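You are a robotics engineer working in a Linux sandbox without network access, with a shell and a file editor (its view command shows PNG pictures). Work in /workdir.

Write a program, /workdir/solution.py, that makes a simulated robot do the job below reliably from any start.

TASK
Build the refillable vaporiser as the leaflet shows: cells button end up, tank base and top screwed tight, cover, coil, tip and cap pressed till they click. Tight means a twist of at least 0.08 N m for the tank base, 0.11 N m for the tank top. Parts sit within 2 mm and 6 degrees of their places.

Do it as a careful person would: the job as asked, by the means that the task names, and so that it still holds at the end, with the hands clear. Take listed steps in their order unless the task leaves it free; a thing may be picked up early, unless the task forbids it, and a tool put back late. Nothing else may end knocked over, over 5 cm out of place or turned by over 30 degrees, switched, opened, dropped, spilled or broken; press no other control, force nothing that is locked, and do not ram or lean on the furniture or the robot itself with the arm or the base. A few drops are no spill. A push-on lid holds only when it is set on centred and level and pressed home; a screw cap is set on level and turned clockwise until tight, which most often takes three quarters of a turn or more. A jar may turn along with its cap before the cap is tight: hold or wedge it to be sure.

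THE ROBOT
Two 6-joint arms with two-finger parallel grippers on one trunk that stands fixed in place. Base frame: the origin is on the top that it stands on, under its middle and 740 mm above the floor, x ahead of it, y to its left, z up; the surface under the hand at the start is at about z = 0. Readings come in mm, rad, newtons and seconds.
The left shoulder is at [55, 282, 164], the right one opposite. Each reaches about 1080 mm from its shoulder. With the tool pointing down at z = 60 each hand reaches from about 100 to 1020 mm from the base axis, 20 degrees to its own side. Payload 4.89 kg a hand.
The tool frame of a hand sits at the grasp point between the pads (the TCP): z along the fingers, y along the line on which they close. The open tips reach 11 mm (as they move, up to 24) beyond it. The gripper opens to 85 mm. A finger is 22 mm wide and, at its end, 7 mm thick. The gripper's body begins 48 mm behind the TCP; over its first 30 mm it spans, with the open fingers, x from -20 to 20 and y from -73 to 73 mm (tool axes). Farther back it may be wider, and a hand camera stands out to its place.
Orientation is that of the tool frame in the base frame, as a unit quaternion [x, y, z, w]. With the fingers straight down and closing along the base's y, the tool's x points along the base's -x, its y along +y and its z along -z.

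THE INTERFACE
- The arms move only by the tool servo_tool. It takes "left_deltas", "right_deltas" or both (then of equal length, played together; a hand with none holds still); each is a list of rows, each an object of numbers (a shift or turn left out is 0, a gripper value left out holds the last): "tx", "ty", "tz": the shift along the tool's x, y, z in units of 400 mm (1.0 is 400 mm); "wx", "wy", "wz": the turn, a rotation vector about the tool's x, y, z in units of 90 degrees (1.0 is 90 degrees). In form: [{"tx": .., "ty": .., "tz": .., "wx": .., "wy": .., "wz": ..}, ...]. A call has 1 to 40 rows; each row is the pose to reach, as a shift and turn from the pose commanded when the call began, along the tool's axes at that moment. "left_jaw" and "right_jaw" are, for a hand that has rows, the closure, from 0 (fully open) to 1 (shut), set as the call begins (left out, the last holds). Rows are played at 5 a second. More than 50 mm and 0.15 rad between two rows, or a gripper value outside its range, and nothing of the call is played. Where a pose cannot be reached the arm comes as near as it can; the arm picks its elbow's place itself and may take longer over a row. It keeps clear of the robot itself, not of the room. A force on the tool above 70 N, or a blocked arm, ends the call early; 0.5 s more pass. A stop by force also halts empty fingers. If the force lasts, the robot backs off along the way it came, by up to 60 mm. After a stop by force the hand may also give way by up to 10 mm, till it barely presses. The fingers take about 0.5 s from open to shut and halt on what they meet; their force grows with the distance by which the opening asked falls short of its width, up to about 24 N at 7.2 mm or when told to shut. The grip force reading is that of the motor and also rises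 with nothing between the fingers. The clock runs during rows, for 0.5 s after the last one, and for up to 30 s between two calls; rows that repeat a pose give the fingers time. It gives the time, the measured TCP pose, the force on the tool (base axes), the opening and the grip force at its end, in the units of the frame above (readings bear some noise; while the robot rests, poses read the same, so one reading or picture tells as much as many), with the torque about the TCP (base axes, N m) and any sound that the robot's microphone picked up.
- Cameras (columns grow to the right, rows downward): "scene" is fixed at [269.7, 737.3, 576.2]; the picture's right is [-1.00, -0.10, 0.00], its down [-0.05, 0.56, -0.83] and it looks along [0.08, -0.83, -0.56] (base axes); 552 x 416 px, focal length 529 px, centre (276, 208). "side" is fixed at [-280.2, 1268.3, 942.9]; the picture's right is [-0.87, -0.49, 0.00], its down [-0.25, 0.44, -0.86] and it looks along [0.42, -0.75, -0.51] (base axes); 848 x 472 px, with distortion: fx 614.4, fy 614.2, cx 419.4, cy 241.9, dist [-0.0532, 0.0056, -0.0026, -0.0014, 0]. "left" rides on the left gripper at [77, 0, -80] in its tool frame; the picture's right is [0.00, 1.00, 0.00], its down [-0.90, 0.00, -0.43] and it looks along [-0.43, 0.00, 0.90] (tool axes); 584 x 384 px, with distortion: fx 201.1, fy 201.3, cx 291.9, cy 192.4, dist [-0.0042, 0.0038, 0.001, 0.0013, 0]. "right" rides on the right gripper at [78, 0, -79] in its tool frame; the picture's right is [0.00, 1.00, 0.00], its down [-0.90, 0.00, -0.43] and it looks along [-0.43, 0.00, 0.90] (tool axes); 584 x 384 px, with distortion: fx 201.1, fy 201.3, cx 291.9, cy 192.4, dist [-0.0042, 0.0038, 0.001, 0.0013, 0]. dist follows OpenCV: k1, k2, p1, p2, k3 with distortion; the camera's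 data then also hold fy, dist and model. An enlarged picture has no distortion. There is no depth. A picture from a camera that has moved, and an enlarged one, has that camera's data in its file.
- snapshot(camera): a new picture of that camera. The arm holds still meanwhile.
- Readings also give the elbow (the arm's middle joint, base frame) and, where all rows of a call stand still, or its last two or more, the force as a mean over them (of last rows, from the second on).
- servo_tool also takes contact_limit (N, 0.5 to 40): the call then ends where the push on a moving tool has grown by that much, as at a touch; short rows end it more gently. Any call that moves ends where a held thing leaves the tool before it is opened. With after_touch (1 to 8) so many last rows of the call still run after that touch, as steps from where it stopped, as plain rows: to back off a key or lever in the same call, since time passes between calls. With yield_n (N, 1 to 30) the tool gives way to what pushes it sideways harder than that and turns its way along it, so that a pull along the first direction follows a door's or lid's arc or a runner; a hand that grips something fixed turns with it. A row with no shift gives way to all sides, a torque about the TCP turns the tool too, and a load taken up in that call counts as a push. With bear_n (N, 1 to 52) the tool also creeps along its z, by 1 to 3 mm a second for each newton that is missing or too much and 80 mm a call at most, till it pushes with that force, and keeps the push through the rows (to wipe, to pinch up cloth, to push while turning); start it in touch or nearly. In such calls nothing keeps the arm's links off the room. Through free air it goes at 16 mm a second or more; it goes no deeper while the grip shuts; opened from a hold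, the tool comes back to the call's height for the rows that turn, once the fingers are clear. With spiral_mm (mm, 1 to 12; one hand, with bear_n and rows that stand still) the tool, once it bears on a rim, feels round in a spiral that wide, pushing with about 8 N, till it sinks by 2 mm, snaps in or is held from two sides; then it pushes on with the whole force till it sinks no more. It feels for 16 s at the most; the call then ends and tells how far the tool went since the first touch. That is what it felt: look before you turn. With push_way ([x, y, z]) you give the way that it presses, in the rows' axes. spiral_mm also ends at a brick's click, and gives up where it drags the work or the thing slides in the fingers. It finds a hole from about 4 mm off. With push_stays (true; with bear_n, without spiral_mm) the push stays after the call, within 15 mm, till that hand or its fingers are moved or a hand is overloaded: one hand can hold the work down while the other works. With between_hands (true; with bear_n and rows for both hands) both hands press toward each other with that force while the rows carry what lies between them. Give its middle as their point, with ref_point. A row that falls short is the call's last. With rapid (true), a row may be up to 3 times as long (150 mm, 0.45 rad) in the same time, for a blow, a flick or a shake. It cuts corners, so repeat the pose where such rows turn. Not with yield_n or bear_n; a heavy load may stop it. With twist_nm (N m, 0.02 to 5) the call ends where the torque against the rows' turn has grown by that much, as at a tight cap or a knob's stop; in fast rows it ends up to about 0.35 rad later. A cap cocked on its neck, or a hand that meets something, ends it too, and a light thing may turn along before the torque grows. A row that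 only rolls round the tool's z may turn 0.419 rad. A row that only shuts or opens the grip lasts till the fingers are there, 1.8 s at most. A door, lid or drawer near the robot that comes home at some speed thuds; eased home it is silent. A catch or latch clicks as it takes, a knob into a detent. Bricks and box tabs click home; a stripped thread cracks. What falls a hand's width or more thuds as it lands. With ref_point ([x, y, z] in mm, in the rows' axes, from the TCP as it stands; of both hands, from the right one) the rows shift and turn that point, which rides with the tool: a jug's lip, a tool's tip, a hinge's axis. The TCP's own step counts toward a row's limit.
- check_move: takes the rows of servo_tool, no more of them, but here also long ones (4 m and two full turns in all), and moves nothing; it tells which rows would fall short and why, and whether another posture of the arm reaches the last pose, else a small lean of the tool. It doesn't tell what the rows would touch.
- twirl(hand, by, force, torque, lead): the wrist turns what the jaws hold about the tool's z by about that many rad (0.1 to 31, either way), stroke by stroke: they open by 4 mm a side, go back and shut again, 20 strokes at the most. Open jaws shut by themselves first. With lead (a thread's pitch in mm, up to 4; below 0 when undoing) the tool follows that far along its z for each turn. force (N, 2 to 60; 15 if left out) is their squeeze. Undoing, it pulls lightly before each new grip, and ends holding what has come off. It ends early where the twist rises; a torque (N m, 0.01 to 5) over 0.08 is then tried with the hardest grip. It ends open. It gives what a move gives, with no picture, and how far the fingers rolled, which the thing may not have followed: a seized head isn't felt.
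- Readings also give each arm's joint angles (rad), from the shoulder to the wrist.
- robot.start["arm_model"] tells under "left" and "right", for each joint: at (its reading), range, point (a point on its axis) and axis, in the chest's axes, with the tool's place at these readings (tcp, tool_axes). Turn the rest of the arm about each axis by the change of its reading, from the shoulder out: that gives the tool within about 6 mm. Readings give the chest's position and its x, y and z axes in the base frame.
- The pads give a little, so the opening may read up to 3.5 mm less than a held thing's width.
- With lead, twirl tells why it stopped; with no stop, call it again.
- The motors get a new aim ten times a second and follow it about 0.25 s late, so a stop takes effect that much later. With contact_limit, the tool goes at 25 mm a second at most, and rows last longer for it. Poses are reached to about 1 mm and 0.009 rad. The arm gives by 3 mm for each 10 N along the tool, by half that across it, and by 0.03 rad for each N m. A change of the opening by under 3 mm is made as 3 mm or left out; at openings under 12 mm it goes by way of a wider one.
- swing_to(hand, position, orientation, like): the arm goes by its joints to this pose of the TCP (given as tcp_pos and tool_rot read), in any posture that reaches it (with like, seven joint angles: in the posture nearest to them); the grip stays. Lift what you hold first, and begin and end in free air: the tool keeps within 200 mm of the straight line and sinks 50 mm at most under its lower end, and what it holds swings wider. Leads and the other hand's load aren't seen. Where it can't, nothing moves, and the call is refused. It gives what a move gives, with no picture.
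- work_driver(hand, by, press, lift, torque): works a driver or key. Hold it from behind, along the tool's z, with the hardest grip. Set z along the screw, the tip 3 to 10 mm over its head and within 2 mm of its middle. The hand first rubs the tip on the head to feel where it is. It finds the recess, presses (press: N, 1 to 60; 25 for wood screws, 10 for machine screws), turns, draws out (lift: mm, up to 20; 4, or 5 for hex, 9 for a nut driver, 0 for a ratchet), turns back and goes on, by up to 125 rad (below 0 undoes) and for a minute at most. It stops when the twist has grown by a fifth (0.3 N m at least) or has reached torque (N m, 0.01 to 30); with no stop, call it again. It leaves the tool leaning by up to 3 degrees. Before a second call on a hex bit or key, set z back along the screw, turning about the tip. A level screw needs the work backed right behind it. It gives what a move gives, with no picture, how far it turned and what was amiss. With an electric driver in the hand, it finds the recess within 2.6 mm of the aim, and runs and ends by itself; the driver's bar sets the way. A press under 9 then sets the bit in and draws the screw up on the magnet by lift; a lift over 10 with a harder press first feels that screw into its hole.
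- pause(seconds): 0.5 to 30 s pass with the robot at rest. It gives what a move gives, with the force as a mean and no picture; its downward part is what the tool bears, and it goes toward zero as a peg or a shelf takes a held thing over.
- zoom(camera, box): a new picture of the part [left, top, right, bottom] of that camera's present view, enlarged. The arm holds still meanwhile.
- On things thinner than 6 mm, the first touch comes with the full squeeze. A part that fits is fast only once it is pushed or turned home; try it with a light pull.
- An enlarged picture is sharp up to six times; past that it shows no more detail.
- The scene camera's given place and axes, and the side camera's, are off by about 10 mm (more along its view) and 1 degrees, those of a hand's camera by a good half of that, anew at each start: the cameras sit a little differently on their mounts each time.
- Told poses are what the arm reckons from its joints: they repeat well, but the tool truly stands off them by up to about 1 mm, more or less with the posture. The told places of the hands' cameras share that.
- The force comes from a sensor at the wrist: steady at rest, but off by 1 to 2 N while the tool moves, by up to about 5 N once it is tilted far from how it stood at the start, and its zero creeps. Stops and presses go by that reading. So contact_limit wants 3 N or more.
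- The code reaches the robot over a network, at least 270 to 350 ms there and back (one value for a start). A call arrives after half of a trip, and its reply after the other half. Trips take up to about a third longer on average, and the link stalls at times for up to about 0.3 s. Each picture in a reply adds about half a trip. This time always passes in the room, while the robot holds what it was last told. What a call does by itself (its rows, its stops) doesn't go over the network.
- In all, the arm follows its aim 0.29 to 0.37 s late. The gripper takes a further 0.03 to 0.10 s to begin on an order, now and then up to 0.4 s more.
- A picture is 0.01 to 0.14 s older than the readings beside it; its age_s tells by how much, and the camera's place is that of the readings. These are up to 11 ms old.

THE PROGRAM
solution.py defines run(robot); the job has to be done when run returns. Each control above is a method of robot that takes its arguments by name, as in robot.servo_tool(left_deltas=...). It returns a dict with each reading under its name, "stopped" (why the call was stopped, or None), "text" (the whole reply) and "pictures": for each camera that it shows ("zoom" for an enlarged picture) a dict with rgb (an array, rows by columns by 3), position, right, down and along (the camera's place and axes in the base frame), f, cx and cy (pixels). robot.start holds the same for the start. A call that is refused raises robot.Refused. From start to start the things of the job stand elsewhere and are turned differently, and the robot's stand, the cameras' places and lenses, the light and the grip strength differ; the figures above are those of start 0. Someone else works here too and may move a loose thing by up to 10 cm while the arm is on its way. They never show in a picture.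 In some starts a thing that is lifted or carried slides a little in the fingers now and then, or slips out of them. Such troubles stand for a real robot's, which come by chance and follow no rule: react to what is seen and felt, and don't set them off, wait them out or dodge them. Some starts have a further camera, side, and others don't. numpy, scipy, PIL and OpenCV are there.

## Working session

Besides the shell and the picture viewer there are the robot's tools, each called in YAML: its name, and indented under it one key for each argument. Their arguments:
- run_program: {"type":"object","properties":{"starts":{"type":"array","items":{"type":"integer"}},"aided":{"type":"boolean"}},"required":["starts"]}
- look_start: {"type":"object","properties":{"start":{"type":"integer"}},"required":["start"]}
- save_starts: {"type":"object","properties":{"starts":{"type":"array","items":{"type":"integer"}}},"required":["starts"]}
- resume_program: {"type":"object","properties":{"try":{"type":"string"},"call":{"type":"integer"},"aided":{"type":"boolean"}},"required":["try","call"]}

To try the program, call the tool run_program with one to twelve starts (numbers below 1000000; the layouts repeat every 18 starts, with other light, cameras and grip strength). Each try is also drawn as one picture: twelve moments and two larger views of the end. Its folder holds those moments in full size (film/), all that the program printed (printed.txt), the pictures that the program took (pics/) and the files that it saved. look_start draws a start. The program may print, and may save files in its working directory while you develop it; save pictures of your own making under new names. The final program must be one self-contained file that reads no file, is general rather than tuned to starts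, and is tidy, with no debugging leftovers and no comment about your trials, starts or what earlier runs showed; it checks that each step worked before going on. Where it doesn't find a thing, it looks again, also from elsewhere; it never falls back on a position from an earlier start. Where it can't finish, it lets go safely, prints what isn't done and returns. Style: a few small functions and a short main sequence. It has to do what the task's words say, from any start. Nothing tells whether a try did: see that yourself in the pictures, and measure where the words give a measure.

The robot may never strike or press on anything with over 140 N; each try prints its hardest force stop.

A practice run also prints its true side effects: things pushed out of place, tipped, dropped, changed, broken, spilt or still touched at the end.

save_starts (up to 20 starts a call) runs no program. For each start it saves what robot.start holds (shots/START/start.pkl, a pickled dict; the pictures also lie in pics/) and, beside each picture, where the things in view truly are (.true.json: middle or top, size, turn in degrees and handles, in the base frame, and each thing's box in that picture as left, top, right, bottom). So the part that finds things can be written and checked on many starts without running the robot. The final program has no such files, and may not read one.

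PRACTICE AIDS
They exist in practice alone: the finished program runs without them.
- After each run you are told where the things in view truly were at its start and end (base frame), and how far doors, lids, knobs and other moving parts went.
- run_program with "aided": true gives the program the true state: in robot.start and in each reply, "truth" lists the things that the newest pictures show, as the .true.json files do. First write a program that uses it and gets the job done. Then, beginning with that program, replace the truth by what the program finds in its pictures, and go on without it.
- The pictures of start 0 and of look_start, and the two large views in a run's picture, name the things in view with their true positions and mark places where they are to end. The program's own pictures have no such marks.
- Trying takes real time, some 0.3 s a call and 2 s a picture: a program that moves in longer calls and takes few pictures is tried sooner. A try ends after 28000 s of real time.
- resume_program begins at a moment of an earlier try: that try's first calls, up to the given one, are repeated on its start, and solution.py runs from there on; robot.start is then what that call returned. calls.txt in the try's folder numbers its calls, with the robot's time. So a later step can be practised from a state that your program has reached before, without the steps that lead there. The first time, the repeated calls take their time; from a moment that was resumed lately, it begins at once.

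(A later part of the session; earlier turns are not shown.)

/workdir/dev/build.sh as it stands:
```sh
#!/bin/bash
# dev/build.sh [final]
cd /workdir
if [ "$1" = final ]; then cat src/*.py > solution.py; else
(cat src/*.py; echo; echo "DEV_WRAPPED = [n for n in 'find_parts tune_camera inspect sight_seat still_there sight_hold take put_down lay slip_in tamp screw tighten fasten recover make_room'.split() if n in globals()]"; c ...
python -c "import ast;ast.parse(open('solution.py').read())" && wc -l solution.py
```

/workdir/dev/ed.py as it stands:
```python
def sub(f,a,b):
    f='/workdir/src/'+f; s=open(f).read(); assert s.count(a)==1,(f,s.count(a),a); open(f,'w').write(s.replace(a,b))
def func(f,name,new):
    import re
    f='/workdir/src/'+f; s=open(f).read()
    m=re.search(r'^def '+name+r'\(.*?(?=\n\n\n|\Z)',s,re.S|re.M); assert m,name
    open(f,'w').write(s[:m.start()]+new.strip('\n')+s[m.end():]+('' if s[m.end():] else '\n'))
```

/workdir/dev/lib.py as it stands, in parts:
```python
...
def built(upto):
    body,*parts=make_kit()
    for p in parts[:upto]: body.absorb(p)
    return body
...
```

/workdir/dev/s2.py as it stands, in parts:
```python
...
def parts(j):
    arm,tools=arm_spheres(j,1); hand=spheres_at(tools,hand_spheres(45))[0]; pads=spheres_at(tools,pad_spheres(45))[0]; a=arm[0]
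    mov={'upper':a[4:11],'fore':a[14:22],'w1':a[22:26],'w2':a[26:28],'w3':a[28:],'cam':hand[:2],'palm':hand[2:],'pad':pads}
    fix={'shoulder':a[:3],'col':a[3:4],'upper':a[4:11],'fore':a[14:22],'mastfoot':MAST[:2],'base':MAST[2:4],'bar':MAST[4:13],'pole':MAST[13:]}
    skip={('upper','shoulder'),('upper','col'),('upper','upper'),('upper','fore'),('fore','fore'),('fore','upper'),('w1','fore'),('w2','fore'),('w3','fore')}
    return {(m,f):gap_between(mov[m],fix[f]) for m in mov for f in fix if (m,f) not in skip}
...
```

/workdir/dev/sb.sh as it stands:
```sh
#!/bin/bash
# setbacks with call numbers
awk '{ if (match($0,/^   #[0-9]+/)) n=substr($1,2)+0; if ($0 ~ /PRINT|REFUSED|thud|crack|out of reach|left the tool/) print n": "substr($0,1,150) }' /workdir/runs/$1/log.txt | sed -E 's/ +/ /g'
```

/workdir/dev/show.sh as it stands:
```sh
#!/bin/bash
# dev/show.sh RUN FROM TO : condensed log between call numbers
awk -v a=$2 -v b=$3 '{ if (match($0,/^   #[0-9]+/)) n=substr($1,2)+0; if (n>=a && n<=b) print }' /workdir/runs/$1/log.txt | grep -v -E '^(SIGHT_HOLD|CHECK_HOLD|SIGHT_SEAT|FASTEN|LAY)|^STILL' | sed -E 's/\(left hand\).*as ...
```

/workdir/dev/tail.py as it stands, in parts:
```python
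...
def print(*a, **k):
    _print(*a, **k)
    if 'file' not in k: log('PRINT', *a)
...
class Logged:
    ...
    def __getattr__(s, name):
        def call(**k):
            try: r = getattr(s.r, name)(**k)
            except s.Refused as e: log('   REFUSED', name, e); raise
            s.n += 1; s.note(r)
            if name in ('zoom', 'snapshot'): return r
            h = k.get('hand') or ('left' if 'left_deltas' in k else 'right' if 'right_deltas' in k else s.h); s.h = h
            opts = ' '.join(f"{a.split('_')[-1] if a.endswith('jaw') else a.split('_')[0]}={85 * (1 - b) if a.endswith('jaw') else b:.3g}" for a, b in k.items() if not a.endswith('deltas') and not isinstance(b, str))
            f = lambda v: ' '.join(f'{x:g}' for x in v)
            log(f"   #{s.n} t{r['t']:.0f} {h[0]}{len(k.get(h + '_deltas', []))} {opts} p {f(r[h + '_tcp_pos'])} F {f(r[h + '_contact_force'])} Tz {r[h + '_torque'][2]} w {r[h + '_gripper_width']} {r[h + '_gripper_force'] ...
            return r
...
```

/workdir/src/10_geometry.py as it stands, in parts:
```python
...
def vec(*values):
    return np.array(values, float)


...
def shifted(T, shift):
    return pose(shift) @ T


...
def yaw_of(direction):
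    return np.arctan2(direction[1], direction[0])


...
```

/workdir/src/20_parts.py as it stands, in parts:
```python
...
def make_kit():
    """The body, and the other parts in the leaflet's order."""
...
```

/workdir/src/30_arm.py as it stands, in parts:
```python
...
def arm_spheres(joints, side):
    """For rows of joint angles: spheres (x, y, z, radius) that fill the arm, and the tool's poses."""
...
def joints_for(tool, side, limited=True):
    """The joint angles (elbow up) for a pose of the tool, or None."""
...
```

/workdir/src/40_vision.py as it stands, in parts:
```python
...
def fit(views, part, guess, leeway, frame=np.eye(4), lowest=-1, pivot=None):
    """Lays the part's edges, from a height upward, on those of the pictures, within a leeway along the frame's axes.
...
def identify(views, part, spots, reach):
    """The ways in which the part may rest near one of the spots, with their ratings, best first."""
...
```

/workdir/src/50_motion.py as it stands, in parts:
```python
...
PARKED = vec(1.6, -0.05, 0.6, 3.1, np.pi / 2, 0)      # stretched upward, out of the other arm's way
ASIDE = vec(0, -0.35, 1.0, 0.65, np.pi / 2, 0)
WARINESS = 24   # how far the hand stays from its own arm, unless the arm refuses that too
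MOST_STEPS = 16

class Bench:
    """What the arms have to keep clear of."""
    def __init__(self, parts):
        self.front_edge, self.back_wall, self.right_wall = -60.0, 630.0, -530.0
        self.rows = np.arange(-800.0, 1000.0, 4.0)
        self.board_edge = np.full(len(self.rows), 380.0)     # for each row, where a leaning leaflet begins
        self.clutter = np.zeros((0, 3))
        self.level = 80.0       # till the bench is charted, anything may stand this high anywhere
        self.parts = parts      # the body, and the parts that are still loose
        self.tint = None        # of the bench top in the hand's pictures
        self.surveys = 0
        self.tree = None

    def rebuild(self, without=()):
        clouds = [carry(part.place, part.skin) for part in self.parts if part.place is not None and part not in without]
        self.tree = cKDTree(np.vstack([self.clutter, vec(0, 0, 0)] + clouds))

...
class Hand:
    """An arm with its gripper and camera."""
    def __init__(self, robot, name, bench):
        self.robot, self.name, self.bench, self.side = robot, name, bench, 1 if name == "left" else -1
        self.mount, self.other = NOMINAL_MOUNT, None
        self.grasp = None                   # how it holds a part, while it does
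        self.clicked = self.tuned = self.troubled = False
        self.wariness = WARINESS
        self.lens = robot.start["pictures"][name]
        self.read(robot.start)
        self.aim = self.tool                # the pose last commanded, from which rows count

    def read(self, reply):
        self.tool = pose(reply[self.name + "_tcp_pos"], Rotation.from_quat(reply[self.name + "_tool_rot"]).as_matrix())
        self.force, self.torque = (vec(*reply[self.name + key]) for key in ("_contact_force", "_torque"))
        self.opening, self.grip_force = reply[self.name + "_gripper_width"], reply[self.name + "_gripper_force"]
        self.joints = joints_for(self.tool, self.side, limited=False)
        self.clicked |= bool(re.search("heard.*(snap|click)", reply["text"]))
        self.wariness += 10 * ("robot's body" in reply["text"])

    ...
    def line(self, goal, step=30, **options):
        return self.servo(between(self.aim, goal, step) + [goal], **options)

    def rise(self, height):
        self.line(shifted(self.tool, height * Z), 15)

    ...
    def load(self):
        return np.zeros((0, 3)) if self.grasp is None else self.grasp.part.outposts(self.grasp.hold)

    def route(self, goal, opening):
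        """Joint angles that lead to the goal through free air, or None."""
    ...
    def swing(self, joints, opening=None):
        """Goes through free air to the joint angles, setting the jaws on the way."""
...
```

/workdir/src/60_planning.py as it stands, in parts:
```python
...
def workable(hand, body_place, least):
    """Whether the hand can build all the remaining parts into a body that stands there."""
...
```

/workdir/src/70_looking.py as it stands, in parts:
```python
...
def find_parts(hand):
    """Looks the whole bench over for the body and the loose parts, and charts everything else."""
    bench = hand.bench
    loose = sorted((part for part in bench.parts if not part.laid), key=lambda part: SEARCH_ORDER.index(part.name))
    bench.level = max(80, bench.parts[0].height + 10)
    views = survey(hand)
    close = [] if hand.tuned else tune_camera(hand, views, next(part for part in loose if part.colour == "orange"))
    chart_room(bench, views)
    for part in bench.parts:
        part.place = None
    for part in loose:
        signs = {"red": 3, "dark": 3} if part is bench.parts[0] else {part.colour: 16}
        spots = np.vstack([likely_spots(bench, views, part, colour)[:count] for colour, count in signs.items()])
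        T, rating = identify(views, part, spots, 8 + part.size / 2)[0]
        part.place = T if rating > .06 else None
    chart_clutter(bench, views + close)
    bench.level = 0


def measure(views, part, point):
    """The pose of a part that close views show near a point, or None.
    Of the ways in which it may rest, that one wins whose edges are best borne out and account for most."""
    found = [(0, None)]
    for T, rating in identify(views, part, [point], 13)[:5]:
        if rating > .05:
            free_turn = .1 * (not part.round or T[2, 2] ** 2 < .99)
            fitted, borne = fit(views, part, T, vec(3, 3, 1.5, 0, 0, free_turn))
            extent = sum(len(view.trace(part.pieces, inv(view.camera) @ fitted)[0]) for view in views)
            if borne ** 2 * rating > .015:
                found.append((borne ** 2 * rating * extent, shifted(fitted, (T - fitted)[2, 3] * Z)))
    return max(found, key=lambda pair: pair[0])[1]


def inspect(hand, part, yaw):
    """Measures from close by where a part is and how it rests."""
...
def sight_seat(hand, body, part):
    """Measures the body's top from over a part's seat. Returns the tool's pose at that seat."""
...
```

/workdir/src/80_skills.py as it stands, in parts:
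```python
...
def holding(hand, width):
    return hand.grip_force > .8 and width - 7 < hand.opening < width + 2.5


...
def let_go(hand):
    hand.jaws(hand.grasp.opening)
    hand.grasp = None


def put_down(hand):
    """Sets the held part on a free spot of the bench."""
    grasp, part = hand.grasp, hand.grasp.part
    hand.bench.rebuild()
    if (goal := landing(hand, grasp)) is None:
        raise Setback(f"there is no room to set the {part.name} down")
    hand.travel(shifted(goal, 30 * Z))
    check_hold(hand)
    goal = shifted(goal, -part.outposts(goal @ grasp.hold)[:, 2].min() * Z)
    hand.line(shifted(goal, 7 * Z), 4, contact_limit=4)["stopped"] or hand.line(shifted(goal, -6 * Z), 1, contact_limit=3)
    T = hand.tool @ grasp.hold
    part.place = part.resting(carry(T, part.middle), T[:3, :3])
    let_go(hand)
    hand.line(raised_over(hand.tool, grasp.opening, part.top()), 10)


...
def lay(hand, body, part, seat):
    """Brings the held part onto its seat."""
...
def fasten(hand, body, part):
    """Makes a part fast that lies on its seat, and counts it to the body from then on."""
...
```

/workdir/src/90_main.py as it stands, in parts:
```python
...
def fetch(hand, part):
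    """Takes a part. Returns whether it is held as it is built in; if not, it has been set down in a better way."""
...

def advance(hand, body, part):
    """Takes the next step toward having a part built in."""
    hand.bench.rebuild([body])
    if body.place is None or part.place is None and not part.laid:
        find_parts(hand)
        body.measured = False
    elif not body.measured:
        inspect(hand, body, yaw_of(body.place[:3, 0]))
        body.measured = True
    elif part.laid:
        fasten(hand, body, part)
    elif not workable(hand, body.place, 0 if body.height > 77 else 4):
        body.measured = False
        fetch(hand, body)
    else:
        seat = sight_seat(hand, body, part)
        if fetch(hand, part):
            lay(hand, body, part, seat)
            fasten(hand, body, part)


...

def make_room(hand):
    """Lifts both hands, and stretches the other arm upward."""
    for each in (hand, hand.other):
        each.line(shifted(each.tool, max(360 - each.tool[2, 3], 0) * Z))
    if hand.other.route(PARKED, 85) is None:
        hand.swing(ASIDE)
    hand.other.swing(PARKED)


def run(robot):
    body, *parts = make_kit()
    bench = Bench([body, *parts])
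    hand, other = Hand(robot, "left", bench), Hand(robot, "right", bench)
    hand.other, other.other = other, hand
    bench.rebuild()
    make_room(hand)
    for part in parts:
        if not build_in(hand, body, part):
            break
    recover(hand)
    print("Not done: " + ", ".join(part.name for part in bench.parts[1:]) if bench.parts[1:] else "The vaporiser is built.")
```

```bash
cd /workdir; python - <<'E'
exec(open('/workdir/dev/ed.py').read())
func('70_looking.py','measure','''
def measure(views, part, point):
    """The pose of a part that close views show near a point, or None."""
    found = [(0.015, None)]
    for T, rating in identify(views, part, [point], 13)[:5]:
        if rating > .05:
            free_turn = .1 * (not part.round or T[2, 2] ** 2 < .99)
            fitted, borne = fit(views, part, T, vec(3, 3, 1.5, 0, 0, free_turn))
            found.append((borne ** 2 * rating, shifted(fitted, (T - fitted)[2, 3] * Z)))
    return max(found, key=lambda pair: pair[0])[1]
''')
s=open('src/90_main.py').read()
a=s.index('def advance(')
s=s[:a]+'''def make_room(hand):
    """Lifts both hands, and stretches the other arm upward."""
    for each in (hand, hand.other):
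        each.line(shifted(each.tool, max(360 - each.tool[2, 3], 0) * Z))
    hand.bench.rebuild()
    if hand.other.route(PARKED, 85) is None:
        hand.swing(ASIDE)
    hand.other.swing(PARKED)


def advance(hand, body, part):
    """Takes the next step toward having a part built in."""
    hand.bench.rebuild([body])
    if abs(hand.other.joints - PARKED).max() > .3:
        make_room(hand)
    elif hand.bench.in_doubt or body.place is None or part.place is None and not part.laid:
        find_parts(hand)
    elif not body.measured:
        inspect(hand, body, yaw_of(body.place[:3, 0]))
        body.measured = True
    elif part.laid:
        fasten(hand, body, part)
    elif not workable(hand, body.place, 0 if body.height > 77 else 4):
        body.measured = False
        fetch(hand, body)
    else:
        seat = sight_seat(hand, body, part)
        if fetch(hand, part):
            lay(hand, body, part, seat)
            fasten(hand, body, part)


def recover(hand):
    """Gets the hand empty and clear of the work."""
    if hand.grasp is not None and (hand.grasp.part.laid or not holding(hand, hand.grasp.width)):
        let_go(hand)
    if hand.tool[2, 3] < 220 and joints_for(shifted(hand.tool, 40 * Z), hand.side) is not None:
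        hand.rise(40)
    if hand.grasp is not None:
        put_down(hand)


def build_in(hand, body, part):
    """Works at a part till it is in and fast. Returns whether it is."""
    hand.wariness, troubled, last_setback = WARINESS, False, None
    for _ in range(MOST_STEPS):
        try:
            if troubled:
                recover(hand)
            troubled = False
            advance(hand, body, part)
        except (Setback, hand.robot.Refused) as setback:
            print(f"Setback: {setback}")
            hand.bench.in_doubt |= str(setback) == last_setback
            troubled, last_setback = True, str(setback)
        if part not in hand.bench.parts:
            return True
    return False


def withdraw(hand):
    """Leaves the work; what the hand can't take anywhere else, it sets down on the spot."""
    try:
        recover(hand)
    except (Setback, hand.robot.Refused):
        if hand.grasp is not None:
            hand.line(shifted(hand.tool, -hand.tool[2, 3] * Z), 4, contact_limit=4)
            let_go(hand)
            hand.rise(60)


def run(robot):
    body, *parts = make_kit()
    bench = Bench([body, *parts])
    hand, other = Hand(robot, "left", bench), Hand(robot, "right", bench)
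    hand.other, other.other = other, hand
    for part in parts:
        if not build_in(hand, body, part):
            break
    withdraw(hand)
    left = [part.name for part in parts if part in bench.parts]
    print("Not done: " + ", ".join(left) if left else "The vaporiser is built.")
'''
open('src/90_main.py','w').write(s)
sub('50_motion.py','self.clicked = self.tuned = self.troubled = False','self.clicked = self.tuned = False')
sub('50_motion.py','''        self.surveys = 0
''','''        self.surveys = 0
        self.in_doubt = False   # whether all of this should be looked at anew
''')
sub('50_motion.py','MOST_STEPS = 16','MOST_STEPS = 30')
sub('70_looking.py','''    bench.level = 0
''','''    bench.level, bench.in_doubt, bench.parts[0].measured = 0, False, False
''')
sub('80_skills.py','''    hand.line(shifted(goal, 7 * Z), 4, contact_limit=4)["stopped"] or hand.line(shifted(goal, -6 * Z), 1, contact_limit=3)
''','''    if not hand.line(shifted(goal, 7 * Z), 4, contact_limit=4)["stopped"]:
        hand.line(shifted(goal, -6 * Z), 1, contact_limit=3)
''')
E
python - <<'E'
exec(open('/workdir/dev/lib.py').read())
T=arm_spheres(PARKED,-1)[1][0]; print(joints_for(T,-1,False),PARKED)
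M=pickle.load(open('/workdir/runs/025_start0/meta.pkl','rb')); print([m for m in M if 'n' in m][0]['other'])
E
dev/build.sh
```

```text
[ 1.6  -0.05  0.6   3.1   1.57  0.  ] [ 1.6  -0.05  0.6   3.1   1.57  0.  ]
[ 1.61 -0.05  0.6   3.1   1.58 -0.01]
1680 solution.py
```

run_program:
  starts: [3,4,5,6,7,9]
  aided: true

```text
start 3: the program ran to its end; ended at 1380 s after 682 calls; force stops 0; side effects: none; picture: runs/026_start3/film.png
truly, at the start (base frame, mm): vaporiser body middle [365.0, -15.0, 38.0], turned -148.0 degrees; battery cell middle [468.0, 135.0, 33.0], turned 92.0 degrees; battery cell middle [371.0, -109.0, 33.0], turned 137.0 degrees; air ring middle [334.0, -179.0, 17.0], turned -90.0 degrees; seal ring middle [334.0, -231.0, 16.0], turned -90.0 degrees; tank tube middle [323.0, -371.0, 13.0], turned -66.0 degrees; cell cover middle [289.0, 217.0, 8.0], turned -134.0 degrees; tank base middle [304.0, 138.0, 15.0], turned -164.0 degrees; heating coil middle [166.0, -203.0, 6.0], turned 15.0 degrees; tank top middle [479.0, 81.0, 12.0], turned 163.0 degrees; drip tip middle [234.0, -217.0, 8.0], turned 50.0 degrees; dust cap middle [285.0, -34.0, 7.0], turned 38.0 degrees; leaflet middle [608.0, 565.0, 133.0], turned -90.0 degrees; dosing plunger middle [384.0, 394.0, 63.0], turned -90.0 degrees; dosing plunger middle [384.0, 350.0, 63.0], turned -90.0 degrees; dosing plunger middle [384.0, 306.0, 63.0], turned -90.0 degrees
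truly, at the end (base frame, mm): vaporiser body middle [367.0, -18.0, 38.0], turned -151.0 degrees; battery cell middle [391.0, -5.0, 39.0], turned 76.0 degrees; battery cell middle [371.0, -15.0, 39.0], turned 121.0 degrees; air ring middle [345.0, -30.0, 89.0], turned -137.0 degrees; seal ring middle [334.0, -231.0, 16.0], turned -90.0 degrees; tank tube middle [323.0, -371.0, 13.0], turned -66.0 degrees; cell cover middle [381.0, -10.0, 68.0], turned 29.0 degrees; tank base middle [345.0, -30.0, 87.0], turned -151.0 degrees; heating coil middle [166.0, -203.0, 6.0], turned 15.0 degrees; tank top middle [479.0, 81.0, 12.0], turned 163.0 degrees; drip tip middle [234.0, -217.0, 8.0], turned 50.0 degrees; dust cap middle [285.0, -34.0, 7.0], turned 38.0 degrees
Setback: the left arm fell short: None
Setback: the left arm fell short: None
Setback: the left arm fell short: None
Setback: the left arm fell short: None
Setback: the fingers met something on their way to the coil
Setback: the left arm fell short: None
Setback: the left arm fell short: None
Setback: the left arm fell short: None
Setback: the left arm fell short: None
Setback: the left arm fell short: None
Setback: the fingers met something on their way to the coil
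Setback: the left arm fell short: None
Not done: coil, seal ring, tube, tank top, drip tip, dust cap

start 4: the program ran to its end; ended at 1258 s after 629 calls; force stops 0; side effects: none; picture: runs/026_start4/film.png
truly, at the start (base frame, mm): vaporiser body middle [351.0, 21.0, 38.0], turned 108.0 degrees; battery cell middle [252.0, 212.0, 33.0], turned 112.0 degrees; battery cell middle [278.0, 0.0, 33.0], turned -154.0 degrees; air ring middle [284.0, -129.0, 17.0], turned -90.0 degrees; seal ring middle [284.0, -181.0, 16.0], turned -90.0 degrees; tank tube middle [172.0, 215.0, 13.0], turned -78.0 degrees; cell cover middle [157.0, -4.0, 8.0], turned -89.0 degrees; tank base middle [183.0, -168.0, 15.0], turned 97.0 degrees; heating coil middle [315.0, -258.0, 6.0], turned 74.0 degrees; tank top middle [224.0, -110.0, 12.0], turned -159.0 degrees; drip tip middle [232.0, -275.0, 8.0], turned -100.0 degrees; dust cap middle [310.0, -72.0, 7.0], turned -146.0 degrees; leaflet middle [549.0, 43.0, 133.0], turned -89.0 degrees; dosing plunger middle [334.0, 356.0, 63.0], turned -90.0 degrees
truly, at the end (base frame, mm): vaporiser body middle [356.0, 21.0, 38.0], turned 114.0 degrees; battery cell middle [367.0, -5.0, 39.0], turned 136.0 degrees; battery cell middle [358.0, 17.0, 39.0], turned -115.0 degrees; air ring middle [345.0, 44.0, 89.0], turned -84.0 degrees; seal ring middle [345.0, 44.0, 95.0], turned -37.0 degrees; tank tube middle [345.0, 44.0, 110.0], turned -97.0 degrees; cell cover middle [362.0, 6.0, 68.0], turned -66.0 degrees; tank base middle [345.0, 44.0, 87.0], turned 120.0 degrees; heating coil middle [345.0, 44.0, 106.0], turned -174.0 degrees; tank top middle [345.0, 44.0, 123.0], turned -117.0 degrees; drip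 tip middle [345.0, 44.0, 140.0], turned -80.0 degrees; dust cap middle [345.0, 44.0, 147.0], turned -91.0 degrees; leaflet middle [549.0, 43.0, 133.0], turned -89.0 degrees; dosing plunger middle [334.0, 356.0, 63.0], turned -90.0 degrees; dosing plunger middle [334.0, 400.0, 63.0], turned -90.0 degrees; thumb nut middle [244.0, 365.0, 9.0], turned -90.0 degrees
Setback: the seal ring is not home
Setback: the seal ring is not home
The vaporiser is built.

start 5: the program ran to its end; ended at 1110 s after 548 calls; force stops 0; side effects: none; picture: runs/026_start5/film.png
truly, at the start (base frame, mm): vaporiser body middle [162.0, 196.0, 38.0], turned 148.0 degrees; battery cell middle [353.0, 190.0, 33.0], turned -129.0 degrees; battery cell middle [180.0, 22.0, 33.0], turned -130.0 degrees; air ring middle [234.0, -179.0, 17.0], turned -90.0 degrees; seal ring middle [234.0, -231.0, 16.0], turned -90.0 degrees; tank tube middle [256.0, -43.0, 13.0], turned 100.0 degrees; cell cover middle [320.0, -1.0, 8.0], turned -95.0 degrees; tank base middle [260.0, -310.0, 15.0], turned 129.0 degrees; heating coil middle [140.0, -28.0, 6.0], turned 118.0 degrees; tank top middle [74.0, -55.0, 12.0], turned -170.0 degrees; drip tip middle [310.0, -88.0, 8.0], turned -151.0 degrees; dust cap middle [134.0, -241.0, 7.0], turned -64.0 degrees; leaflet middle [530.0, -51.0, 133.0], turned -89.0 degrees; leaflet middle [508.0, 565.0, 133.0], turned -90.0 degrees; dosing plunger middle [284.0, 306.0, 63.0], turned -90.0 degrees
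truly, at the end (base frame, mm): vaporiser body middle [162.0, 194.0, 38.0], turned 143.0 degrees; battery cell middle [166.0, 191.0, 39.0], turned -165.0 degrees; battery cell middle [185.0, 177.0, 39.0], turned -91.0 degrees; air ring middle [142.0, 209.0, 89.0], turned 173.0 degrees; seal ring middle [142.0, 209.0, 95.0], turned -37.0 degrees; tank tube middle [142.0, 209.0, 110.0], turned 123.0 degrees; cell cover middle [175.0, 184.0, 68.0], turned -37.0 degrees; tank base middle [142.0, 209.0, 87.0], turned -163.0 degrees; heating coil middle [142.0, 209.0, 106.0], turned 139.0 degrees; tank top middle [142.0, 209.0, 123.0], turned -101.0 degrees; drip tip middle [142.0, 209.0, 140.0], turned -148.0 degrees; dust cap middle [142.0, 209.0, 147.0], turned 19.0 degrees; dosing plunger middle [284.0, 306.0, 63.0], turned -90.0 degrees; dosing plunger middle [284.0, 350.0, 63.0], turned -90.0 degrees; thumb nut middle [194.0, 315.0, 9.0], turned -90.0 degrees; guide plate middle [154.0, 565.0, 20.0], turned -90.0 degrees
Setback: the tank base binds before it is down
The vaporiser is built.

start 6: the program ran to its end; ended at 1505 s after 789 calls; force stops 0; side effects: none; picture: runs/026_start6/film.png
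truly, at the start (base frame, mm): vaporiser body middle [375.0, -109.0, 38.0], turned 126.0 degrees; battery cell middle [392.0, 53.0, 33.0], turned -155.0 degrees; battery cell middle [247.0, 39.0, 33.0], turned 138.0 degrees; air ring middle [284.0, -179.0, 17.0], turned -90.0 degrees; seal ring middle [284.0, -231.0, 16.0], turned -90.0 degrees; tank tube middle [257.0, 115.0, 13.0], turned -103.0 degrees; cell cover middle [169.0, 149.0, 8.0], turned 77.0 degrees; tank base middle [75.0, -222.0, 15.0], turned -87.0 degrees; heating coil middle [209.0, -139.0, 6.0], turned -84.0 degrees; tank top middle [351.0, 4.0, 12.0], turned 111.0 degrees; drip tip middle [212.0, -99.0, 8.0], turned -180.0 degrees; dust cap middle [166.0, -228.0, 7.0], turned 143.0 degrees; leaflet middle [555.0, 71.0, 133.0], turned -93.0 degrees; dosing plunger middle [334.0, 306.0, 63.0], turned -90.0 degrees; dosing plunger middle [334.0, 350.0, 63.0], turned -90.0 degrees; dosing plunger middle [334.0, 394.0, 63.0], turned -90.0 degrees
truly, at the end (base frame, mm): vaporiser body middle [481.0, -220.0, 38.0], turned 116.0 degrees; battery cell middle [494.0, -246.0, 39.0], turned -129.0 degrees; battery cell middle [483.0, -225.0, 39.0], turned -166.0 degrees; air ring middle [470.0, -198.0, 89.0], turned -79.0 degrees; seal ring middle [470.0, -197.0, 95.0], turned -94.0 degrees; tank tube middle [340.0, 52.0, 14.0], turned -141.0 degrees; cell cover middle [489.0, -235.0, 68.0], turned 116.0 degrees; tank base middle [470.0, -198.0, 87.0], turned -16.0 degrees; heating coil middle [470.0, -198.0, 106.0], turned -26.0 degrees; tank top middle [351.0, 4.0, 12.0], turned 111.0 degrees; drip tip middle [212.0, -99.0, 8.0], turned -180.0 degrees; dust cap middle [166.0, -228.0, 7.0],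 turned 143.0 degrees; leaflet middle [555.0, 71.0, 133.0], turned -93.0 degrees
Setback: the left arm fell short: stopped in row 11 (left hand): the held thing left the tool; the commanded pose is now the measured one
Setback: the tube is not where it was seen
Setback: the tube is not where it was seen
Setback: the tube is not where it was seen
Setback: the tube is not where it was seen
Setback: there is no way to take the tube
Setback: there is no way to take the tube
Setback: there is no way to take the tube
Setback: the tube is not where it was seen
Setback: there is no way to take the tube
Not done: tube, tank top, drip tip, dust cap

start 7: the program ran to its end; ended at 1486 s after 679 calls; force stops 4, the hardest at 101 N; side effects: none; picture: runs/026_start7/film.png
truly, at the start (base frame, mm): vaporiser body middle [160.0, 22.0, 38.0], turned 24.0 degrees; battery cell middle [388.0, 10.0, 33.0], turned -75.0 degrees; battery cell middle [214.0, 96.0, 33.0], turned 111.0 degrees; air ring middle [284.0, -229.0, 17.0], turned -90.0 degrees; seal ring middle [284.0, -281.0, 16.0], turned -90.0 degrees; tank tube middle [269.0, 62.0, 13.0], turned -67.0 degrees; cell cover middle [346.0, -57.0, 8.0], turned 32.0 degrees; tank base middle [254.0, -2.0, 15.0], turned -172.0 degrees; heating coil middle [151.0, -380.0, 6.0], turned 56.0 degrees; tank top middle [236.0, -152.0, 12.0], turned -179.0 degrees; drip tip middle [166.0, -191.0, 8.0], turned -119.0 degrees; dust cap middle [270.0, -456.0, 7.0], turned 73.0 degrees; leaflet middle [555.0, -7.0, 133.0], turned -83.0 degrees; dosing plunger middle [334.0, 256.0, 63.0], turned -90.0 degrees; dosing plunger middle [334.0, 300.0, 63.0], turned -90.0 degrees; dosing plunger middle [334.0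, 344.0, 63.0], turned -90.0 degrees
truly, at the end (base frame, mm): vaporiser body middle [162.0, 20.0, 38.0], turned 26.0 degrees; battery cell middle [157.0, 18.0, 39.0], turned -64.0 degrees; battery cell middle [137.0, 8.0, 39.0], turned 107.0 degrees; air ring middle [185.0, 31.0, 89.0], turned -122.0 degrees; seal ring middle [284.0, -281.0, 16.0], turned -90.0 degrees; tank tube middle [269.0, 62.0, 13.0], turned -67.0 degrees; cell cover middle [147.0, 13.0, 68.0], turned 26.0 degrees; tank base middle [185.0, 31.0, 87.0], turned -161.0 degrees; heating coil middle [151.0, -380.0, 6.0], turned 56.0 degrees; tank top middle [236.0, -152.0, 12.0], turned -179.0 degrees; drip tip middle [166.0, -191.0, 8.0], turned -119.0 degrees; dust cap middle [270.0, -456.0, 7.0], turned 73.0 degrees
Setback: the right arm fell short: stopped in row 13 (right hand): the force on the tool passed its limit at 78 N (the readings are from after the stop); the commanded pose is now the measured one
Setback: the right arm fell short: stopped in row 4 (right hand): the force on the tool passed its limit at 101 N (the readings are from after the stop); the commanded pose is now the measured one
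Setback: the right arm fell short: stopped in row 3 (right hand): the force on the tool passed its limit at 79 N (the readings are from after the stop); the commanded pose is now the measured one
Setback: the right arm fell short: stopped in row 3 (right hand): the force on the tool passed its limit at 81 N (the readings are from after the stop); the commanded pose is now the measured one
Setback: the right arm fell short: None
Setback: the left arm fell short: None
Setback: the left arm finds no free way
Setback: the left arm fell short: None
Setback: the left arm fell short: None
Setback: the left arm fell short: None
Setback: the left arm fell short: None
Setback: the left arm fell short: None
Setback: the left arm fell short: None
Setback: the left arm fell short: None
Setback: the left arm fell short: None
Setback: the left arm finds no free way
Setback: the left arm fell short: None
Setback: the left arm fell short: None
Setback: row 1 steps farther than a row can; nothing moved
Not done: coil, seal ring, tube, tank top, drip tip, dust cap

start 9: the program ran to its end; ended at 2385 s after 1201 calls; force stops 0; side effects: none; picture: runs/026_start9/film.png
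truly, at the start (base frame, mm): vaporiser body middle [25.0, -204.0, 38.0], turned 71.0 degrees; battery cell middle [286.0, 327.0, 9.0], turned 179.0 degrees; battery cell middle [238.0, 39.0, 33.0], turned -85.0 degrees; air ring middle [234.0, -79.0, 17.0], turned -90.0 degrees; seal ring middle [234.0, -131.0, 16.0], turned -90.0 degrees; tank tube middle [122.0, 98.0, 13.0], turned 102.0 degrees; cell cover middle [10.0, 197.0, 8.0], turned -30.0 degrees; tank base middle [119.0, -231.0, 15.0], turned -50.0 degrees; heating coil middle [222.0, -221.0, 6.0], turned 61.0 degrees; tank top middle [298.0, 57.0, 12.0], turned -154.0 degrees; drip tip middle [188.0, -114.0, 8.0], turned -32.0 degrees; dust cap middle [137.0, -164.0, 7.0], turned 20.0 degrees; leaflet middle [517.0, 8.0, 133.0], turned -93.0 degrees
truly, at the end (base frame, mm): vaporiser body middle [25.0, -206.0, 38.0], turned 71.0 degrees; battery cell middle [23.0, -210.0, 39.0], turned 105.0 degrees; battery cell middle [15.0, -232.0, 39.0], turned -75.0 degrees; air ring middle [33.0, -182.0, 89.0], turned -95.0 degrees; seal ring middle [200.0, 42.0, 2.0], turned 71.0 degrees; tank tube middle [122.0, 98.0, 13.0], turned 102.0 degrees; cell cover middle [19.0, -221.0, 68.0], turned -109.0 degrees; tank base middle [33.0, -182.0, 87.0], turned -85.0 degrees; heating coil middle [33.0, -182.0, 106.0], turned 98.0 degrees; tank top middle [298.0, 57.0, 12.0], turned -154.0 degrees; drip tip middle [188.0, -114.0, 8.0], turned -32.0 degrees; dust cap middle [137.0, -164.0, 7.0], turned 20.0 degrees; leaflet middle [517.0, 8.0, 133.0], turned -93.0 degrees
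Setback: the second cell has slipped out
Setback: the cover has moved
Setback: the coil has moved
Setback: the coil has moved
Setback: the coil has moved
Setback: the coil has moved
Setback: the fingers missed the seal ring
Setback: the seal ring has slipped out
Setback: the fingers missed the seal ring
Setback: the seal ring has slipped out
Setback: the seal ring has slipped out
Setback: the fingers missed the seal ring
Setback: the seal ring has slipped out
Setback: the seal ring has slipped out
Setback: the seal ring has slipped out
Setback: the seal ring has slipped out
Not done: seal ring, tube, tank top, drip tip, dust cap
```

```bash
cd /workdir; dev/show.sh 026_start7 0 16; ls runs/026_start7/film | head -20; dev/sb.sh 026_start7 | cut -c1-220 | sed -n 6,14p
```

```text
MAKE_ROOM
 #1 t1 l2 p 466.7 86.7 362.1 F 0 0 0.1 w 85.3 0.0 
 #2 t3 r4 p 616.3 -479.7 360.3 F -0.2 -0.4 -0.4 w 85.3 0.1 
 #3 t7 r40 p 671.9 -223.2 546.2 F 2 -4.1 -3.8 w 85.3 0.7 stops so far: 1, the hardest at 78 N | stopped in row 13 passed its limit at 78 N (the readings are from after
PRINT Setback: the right arm fell short: stopped in row 13 (right hand): the force on the tool passed its limit at 78 N (the readings are from after the stop); the comman
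RECOVER
MAKE_ROOM
 #4 t8 l2 p 466.7 86.7 362.1 F 0 0.1 0 w 85.3 0.1 stops so far: 1, the hardest at 78 N
 #5 t10 r2 p 671 -225.3 545.1 F 0 -0.7 -0.8 Tz 0.14 w 85.3 0.2 stops so far: 1, the hardest at 78 N
 #6 t11 r34 p 672.3 -222.2 548.5 F 0.4 -2.2 0.2 Tz 0.11 w 85.3 1.1 stops so far: 2, the hardest at 101 N | stopped in row 4 passed its limit at 101 N (the readings are fr
PRINT Setback: the right arm fell short: stopped in row 4 (right hand): the force on the tool passed its limit at 101 N (the readings are from after the stop); the comman
RECOVER
MAKE_ROOM
 #7 t13 l2 p 466.8 86.7 362 F -0.4 -0.2 0.4 w 85.3 0.1 stops so far: 2, the hardest at 101 N
 #8 t14 r2 p 671.4 -223 546.8 F -1.8 -5.2 -3.8 Tz -0.07 w 85.3 0.2 stops so far: 2, the hardest at 101 N
 #9 t16 r34 p 672 -222.2 546.5 F -0.7 -7.3 -3.7 Tz -0.08 w 85.3 1.0 stops so far: 3, the hardest at 101 N | stopped in row 3 passed its limit at 79 N (the readings are fr
PRINT Setback: the right arm fell short: stopped in row 3 (right hand): the force on the tool passed its limit at 79 N (the readings are from after the stop); the command
RECOVER
MAKE_ROOM
 #10 t17 l2 p 466.5 87.1 362.2 F -0.4 0.1 0.1 w 85.3 0.1 stops so far: 3, the hardest at 101 N
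 #11 t18 r2 p 671.8 -222.4 546 F -1.8 -7.9 -4.3 Tz -0.11 w 85.3 1.1 stops so far: 3, the hardest at 101 N
 #12 t20 r34 p 672.7 -221.4 546.5 F -1.8 -8.1 -3.8 Tz -0.11 w 85.3 0.8 stops so far: 4, the hardest at 101 N | stopped in row 3 passed its limit at 81 N (the readings are
PRINT Setback: the right arm fell short: stopped in row 3 (right hand): the force on the tool passed its limit at 81 N (the readings are from after the stop); the command
RECOVER
MAKE_ROOM
 #13 t21 l2 p 466.6 86.4 362.1 F -0.2 0.1 0.2 w 85.3 0.1 stops so far: 4, the hardest at 101 N
 #14 t23 r2 p 672.4 -221.6 546.1 F -1.9 -7.1 -4.8 Tz -0.11 w 85.3 0.8 stops so far: 4, the hardest at 101 N
 #15 t31 r34 p -87.1 -192 1173.1 F -2.3 -3.2 -1 Tz -0.16 w 85.3 0.0 stops so far: 4, the hardest at 101 N
PRINT Setback: the right arm fell short: None
RECOVER
FIND_PARTS
 #16 t34 l10 jaw=85 p 330.1 370.1 250.1 F -0.2 -0.2 0.1 w 85.3 0.2 stops so far: 4, the hardest at 101 N
00_0s.png
01_44s.png
02_91s.png
03_165s.png
04_228s.png
05_320s.png
06_505s.png
07_703s.png
08_910s.png
09_1074s.png
10_1329s.png
11_1486s.png
250: #250 t486 l10 jaw=24 p 160.4 -377.6 97.5 F -0.4 0.4 0 Tz 0.06 w 24.0 0.0 left hand out of reach, approached as far as the arm can: row 3 (row 3: th
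250: PRINT Setback: the left arm fell short: None
257: PRINT Setback: the left arm finds no free way
267: #267 t545 l9 jaw=24 p 162.4 -377.7 96 F 0 -0.1 0.3 Tz 0.02 w 24.0 0.1 left hand out of reach, approached as far as the arm can: row 2 (row 2: the a
267: PRINT Setback: the left arm fell short: None
277: #277 t585 l9 jaw=24 p 163.1 -377.8 96.4 F 0.1 0.1 -0.3 Tz 0.05 w 24.0 0.0 left hand out of reach, approached as far as the arm can: row 2 (row 2: t
277: PRINT Setback: the left arm fell short: None
325: #325 t690 l9 jaw=24 p 162.7 -377.5 96.3 F 0 -0.2 0.2 Tz 0.03 w 24.0 0.1 left hand out of reach, approached as far as the arm can: row 3 (row 3: the
325: PRINT Setback: the left arm fell short: None
```

View /workdir/shots/7/pics/000_scene.png

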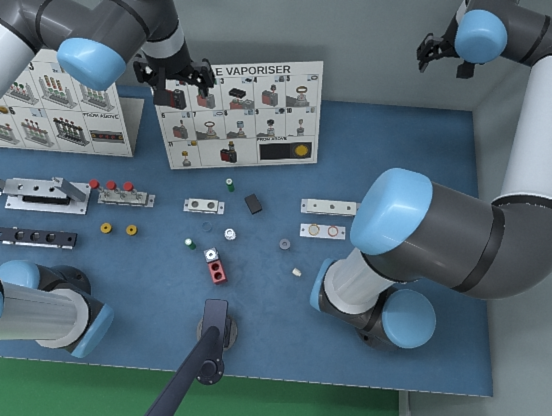

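```bash
cd /workdir; grep -h 'out of reach' runs/026_start7/log.txt | head -2 | cut -c1-250; sed -i 's/extra(r))\[:110\]/extra(r).replace("hand out of reach, approached as far as the arm can", "SHORT"))[:130]/' dev/tail.py; dev/show.sh 026_start3 236 262; grep -c . runs/026_start3/log.txt; dev/sb.sh 026_start3 | head -8
```

```text
   #250 t486 l10 jaw=24 p 160.4 -377.6 97.5 F -0.4 0.4 0 Tz 0.06 w 24.0 0.0 left hand out of reach, approached as far as the arm can: row 3 (row 3: the arm would meet the robot's body; s
   #267 t545 l9 jaw=24 p 162.4 -377.7 96 F 0 -0.1 0.3 Tz 0.02 w 24.0 0.1 left hand out of reach, approached as far as the arm can: row 2 (row 2: the arm would meet the robot's body; s
 #236 t496 l14 jaw=24 p 171.7 -222.4 71.2 F -5.5 0 -1.2 Tz -0.58 w 24.0 0.0 left hand out of reach, approached as far as the arm can: row 13 (row 13: the arm would meet t
PRINT Setback: the left arm fell short: None
RECOVER
 #237 t498 l4 p 172 -223.2 110.6 F -5 0.1 -2.2 Tz -0.52 w 24.5 0.0 
 #238 t502 l11 jaw=45 p 301.9 -96.9 233.9 F -0.4 0.4 0 w 45.2 0.1 
 search sight_seat body 0.69 off [ 0. -0.3 0. ] n 239
 fit k[48] sight_seat body borne 0.62 moved [0.04 0.01 0. ] 0.3deg -> [367. -18.2 0. ] yaw -151.2 (vs truth@239 [-0. -0.2 0. ] tilt 0 yaw -151.0)
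 fit k[49] sight_seat body borne 0.75 moved [0.19 0.02 0. ] 0.0deg -> [367.1 -18.2 0. ] yaw -151.2 (vs truth@239 [ 0.1 -0.2 0. ] tilt 0 yaw -151.0)
 grasp building=False pitch -55>35 w 12.0 at [ 169.8 -219. 22.2] yaw -77
INSPECT coil
 #240 t506 l8 jaw=45 p 182.7 -281.2 137.2 F -0.4 0.4 0.3 w 45.2 0.0 
 #242 t509 l5 jaw=45 p 159.5 -180.5 111.7 F -0.2 0.2 0 w 45.2 0.1 
 identify coil 0.15 [ 163.6 -190.2 6. ] yaw -79.3 z[0.185, -0.983, 0.0] (vs truth@243 [ 0.1 -0.5 0. ] tilt 90 yaw 15.0)
 measure k[50, 51] coil 90:0.73 90:0.72 0:0.23 90:0.29 [ 163.4 -190.3 6. ] yaw -77.1 z[0.224, -0.975, 0.0] (vs truth@243 [ 0.4 -0.5 0. ] tilt 90 yaw 15.0)
 grasp building=False pitch -55>35 w 12.0 at [ 170. -219.2 22.2] yaw -77
TAKE
 #244 t514 l14 jaw=24 p 171.7 -223.9 70 F -5.4 -0.2 -1.7 Tz -0.57 w 24.0 0.1 left hand out of reach, approached as far as the arm can: row 13 (row 13: the arm would meet 
PRINT Setback: the left arm fell short: None
RECOVER
 #245 t516 l4 p 171.9 -224 110.6 F -5.5 0.3 -1.9 Tz -0.57 w 24.5 0.1 
FIND_PARTS
 #246 t522 l25 jaw=85 p 331.1 401.4 251.4 F -1.5 0.1 0 w 85.2 0.1 
 #251 t527 l7 jaw=85 p 386.8 234.3 251.2 F -0.3 0.6 0.2 w 85.2 0.1 
 #256 t532 l6 jaw=85 p 263.5 116.8 250.7 F -2.3 0.4 -1.1 Tz -0.09 w 85.2 0.0 
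 #261 t537 l11 jaw=85 p 188.3 9.5 250.5 F -0.6 0.6 -0.6 w 85.2 0.1 
700
236: #236 t496 l14 jaw=24 p 171.7 -222.4 71.2 F -5.5 0 -1.2 Tz -0.58 w 24.0 0.0 left hand out of reach, approached as far as the arm can: row 13 (row 13
236: PRINT Setback: the left arm fell short: None
244: #244 t514 l14 jaw=24 p 171.7 -223.9 70 F -5.4 -0.2 -1.7 Tz -0.57 w 24.0 0.1 left hand out of reach, approached as far as the arm can: row 13 (row 1
244: PRINT Setback: the left arm fell short: None
291: #291 t610 l14 jaw=24 p 172.2 -223.4 70.7 F -5.5 0.1 -1.3 Tz -0.58 w 24.0 0.0 left hand out of reach, approached as far as the arm can: row 13 (row 
291: PRINT Setback: the left arm fell short: None
338: #338 t701 l14 jaw=24 p 173.1 -223.1 68.7 F -5.8 0 -1.5 Tz -0.6 w 24.5 0.1 left hand out of reach, approached as far as the arm can: row 13 (row 13:
338: PRINT Setback: the left arm fell short: None
```

```bash
cd /workdir; dev/sb.sh 026_start6 | head -4; grep -E 'identify tube|measure.* tube' runs/026_start6/log.txt | cut -c1-170 | head -12; dev/sb.sh 026_start9 | cut -c1-130;  dev/sb.sh 026_start5;  dev/sb.sh 026_start4
```

```text
345: #345 t664 l22 p 359.2 -3.7 252.3 F -0.3 0 0 Tz 0.0 w 19.5 0.0 heard: thud | stopped in row 11 the held thing left the tool
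345: PRINT Setback: the left arm fell short: stopped in row 11 (left hand): the held thing left the tool; the commanded pose is now the measured one
391: PRINT Setback: the tube is not where it was seen
438: PRINT Setback: the tube is not where it was seen
  identify tube 0.27 [257.2 114.3   0. ] yaw 0.0 z[0.0, 0.0, 1.0] (vs truth@63 [ 0.2 -0.7  0. ] tilt 0 yaw -103.0)
  identify tube 0.28 [256.9 115.2   0. ] yaw 0.0 z[0.0, 0.0, 1.0] (vs truth@337 [-0.1  0.2  0. ] tilt 0 yaw -103.0)
  measure k[78, 79] tube 0:0.63 90:0.24 90:0.21 90:0.19 90:0.16 [257. 115.   0.] yaw 0.0 z[0.0, 0.0, 1.0] (vs truth@337 [-0.  0.  0.] tilt 0 yaw -103.0)
  identify tube 0.14 [331.6  63.7  14. ] yaw -51.4 z[0.624, -0.782, 0.0] (vs truth@381 [-0.3  1.6  0. ] tilt 90 yaw -141.0)
  identify tube 0.05 [344.1  53.7  14. ] yaw 47.9 z[0.671, 0.742, 0.0] (vs truth@392 [12.9 11.3  0. ] tilt 90 yaw -141.0)
  measure k[86, 87] tube 90:0.13 90:0.19 None 
  identify tube 0.09 [312.9  30.3  14. ] yaw 40.0 z[0.766, 0.642, 0.0] (vs truth@428 [-17.1 -13.3   0. ] tilt 90 yaw -141.0)
  identify tube 0.04 [312.6  24.3  14. ] yaw 44.9 z[0.709, 0.706, 0.0] (vs truth@439 [-18.2 -18.5   0. ] tilt 90 yaw -141.0)
  measure k[92, 93] tube  None 
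  identify tube 0.07 [370.8  69.7  14. ] yaw -150.3 z[-0.869, -0.495, 0.0] (vs truth@475 [19.5 11.2  0. ] tilt 90 yaw -141.0)
  identify tube 0.06 [344.7  74.   14. ] yaw -91.4 z[-0.024, -1.0, 0.0] (vs truth@486 [4.4 9.  0. ] tilt 90 yaw -141.0)
  measure k[98, 99] tube 90:0.16 90:0.16 None 
125: #125 t254 l4 p 200.7 27.4 57.7 F 0.2 -0.4 -0.9 Tz -0.01 w 10.0 0.1 stopped in row 4 the held thing left the tool
125: PRINT Setback: the second cell has slipped out
219: PRINT Setback: the cover has moved
400: PRINT Setback: the coil has moved
451: PRINT Setback: the coil has moved
502: PRINT Setback: the coil has moved
554: PRINT Setback: the coil has moved
678: PRINT Setback: the fingers missed the seal ring
731: PRINT Setback: the seal ring has slipped out
785: PRINT Setback: the fingers missed the seal ring
838: PRINT Setback: the seal ring has slipped out
892: PRINT Setback: the seal ring has slipped out
947: PRINT Setback: the fingers missed the seal ring
1000: PRINT Setback: the seal ring has slipped out
1055: PRINT Setback: the seal ring has slipped out
1110: PRINT Setback: the seal ring has slipped out
1164: PRINT Setback: the seal ring has slipped out
1197: PRINT Not done: seal ring, tube, tank top, drip tip, dust cap
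219: PRINT Setback: the tank base binds before it is down
548: PRINT The vaporiser is built.
321: #321 t640 l2 p 344.3 44.8 129.9 F 0 0.4 -0.3 Tz -0.02 w 25.5 0.2 stopped in row 2 the held thing left the tool
332: PRINT Setback: the seal ring is not home
342: #342 t677 l2 p 343.9 45.5 125.7 F -0.5 0.4 2.1 Tz -0.02 w 25.9 1.8 stopped in row 2 the held thing left the tool
354: PRINT Setback: the seal ring is not home
629: PRINT The vaporiser is built.
```

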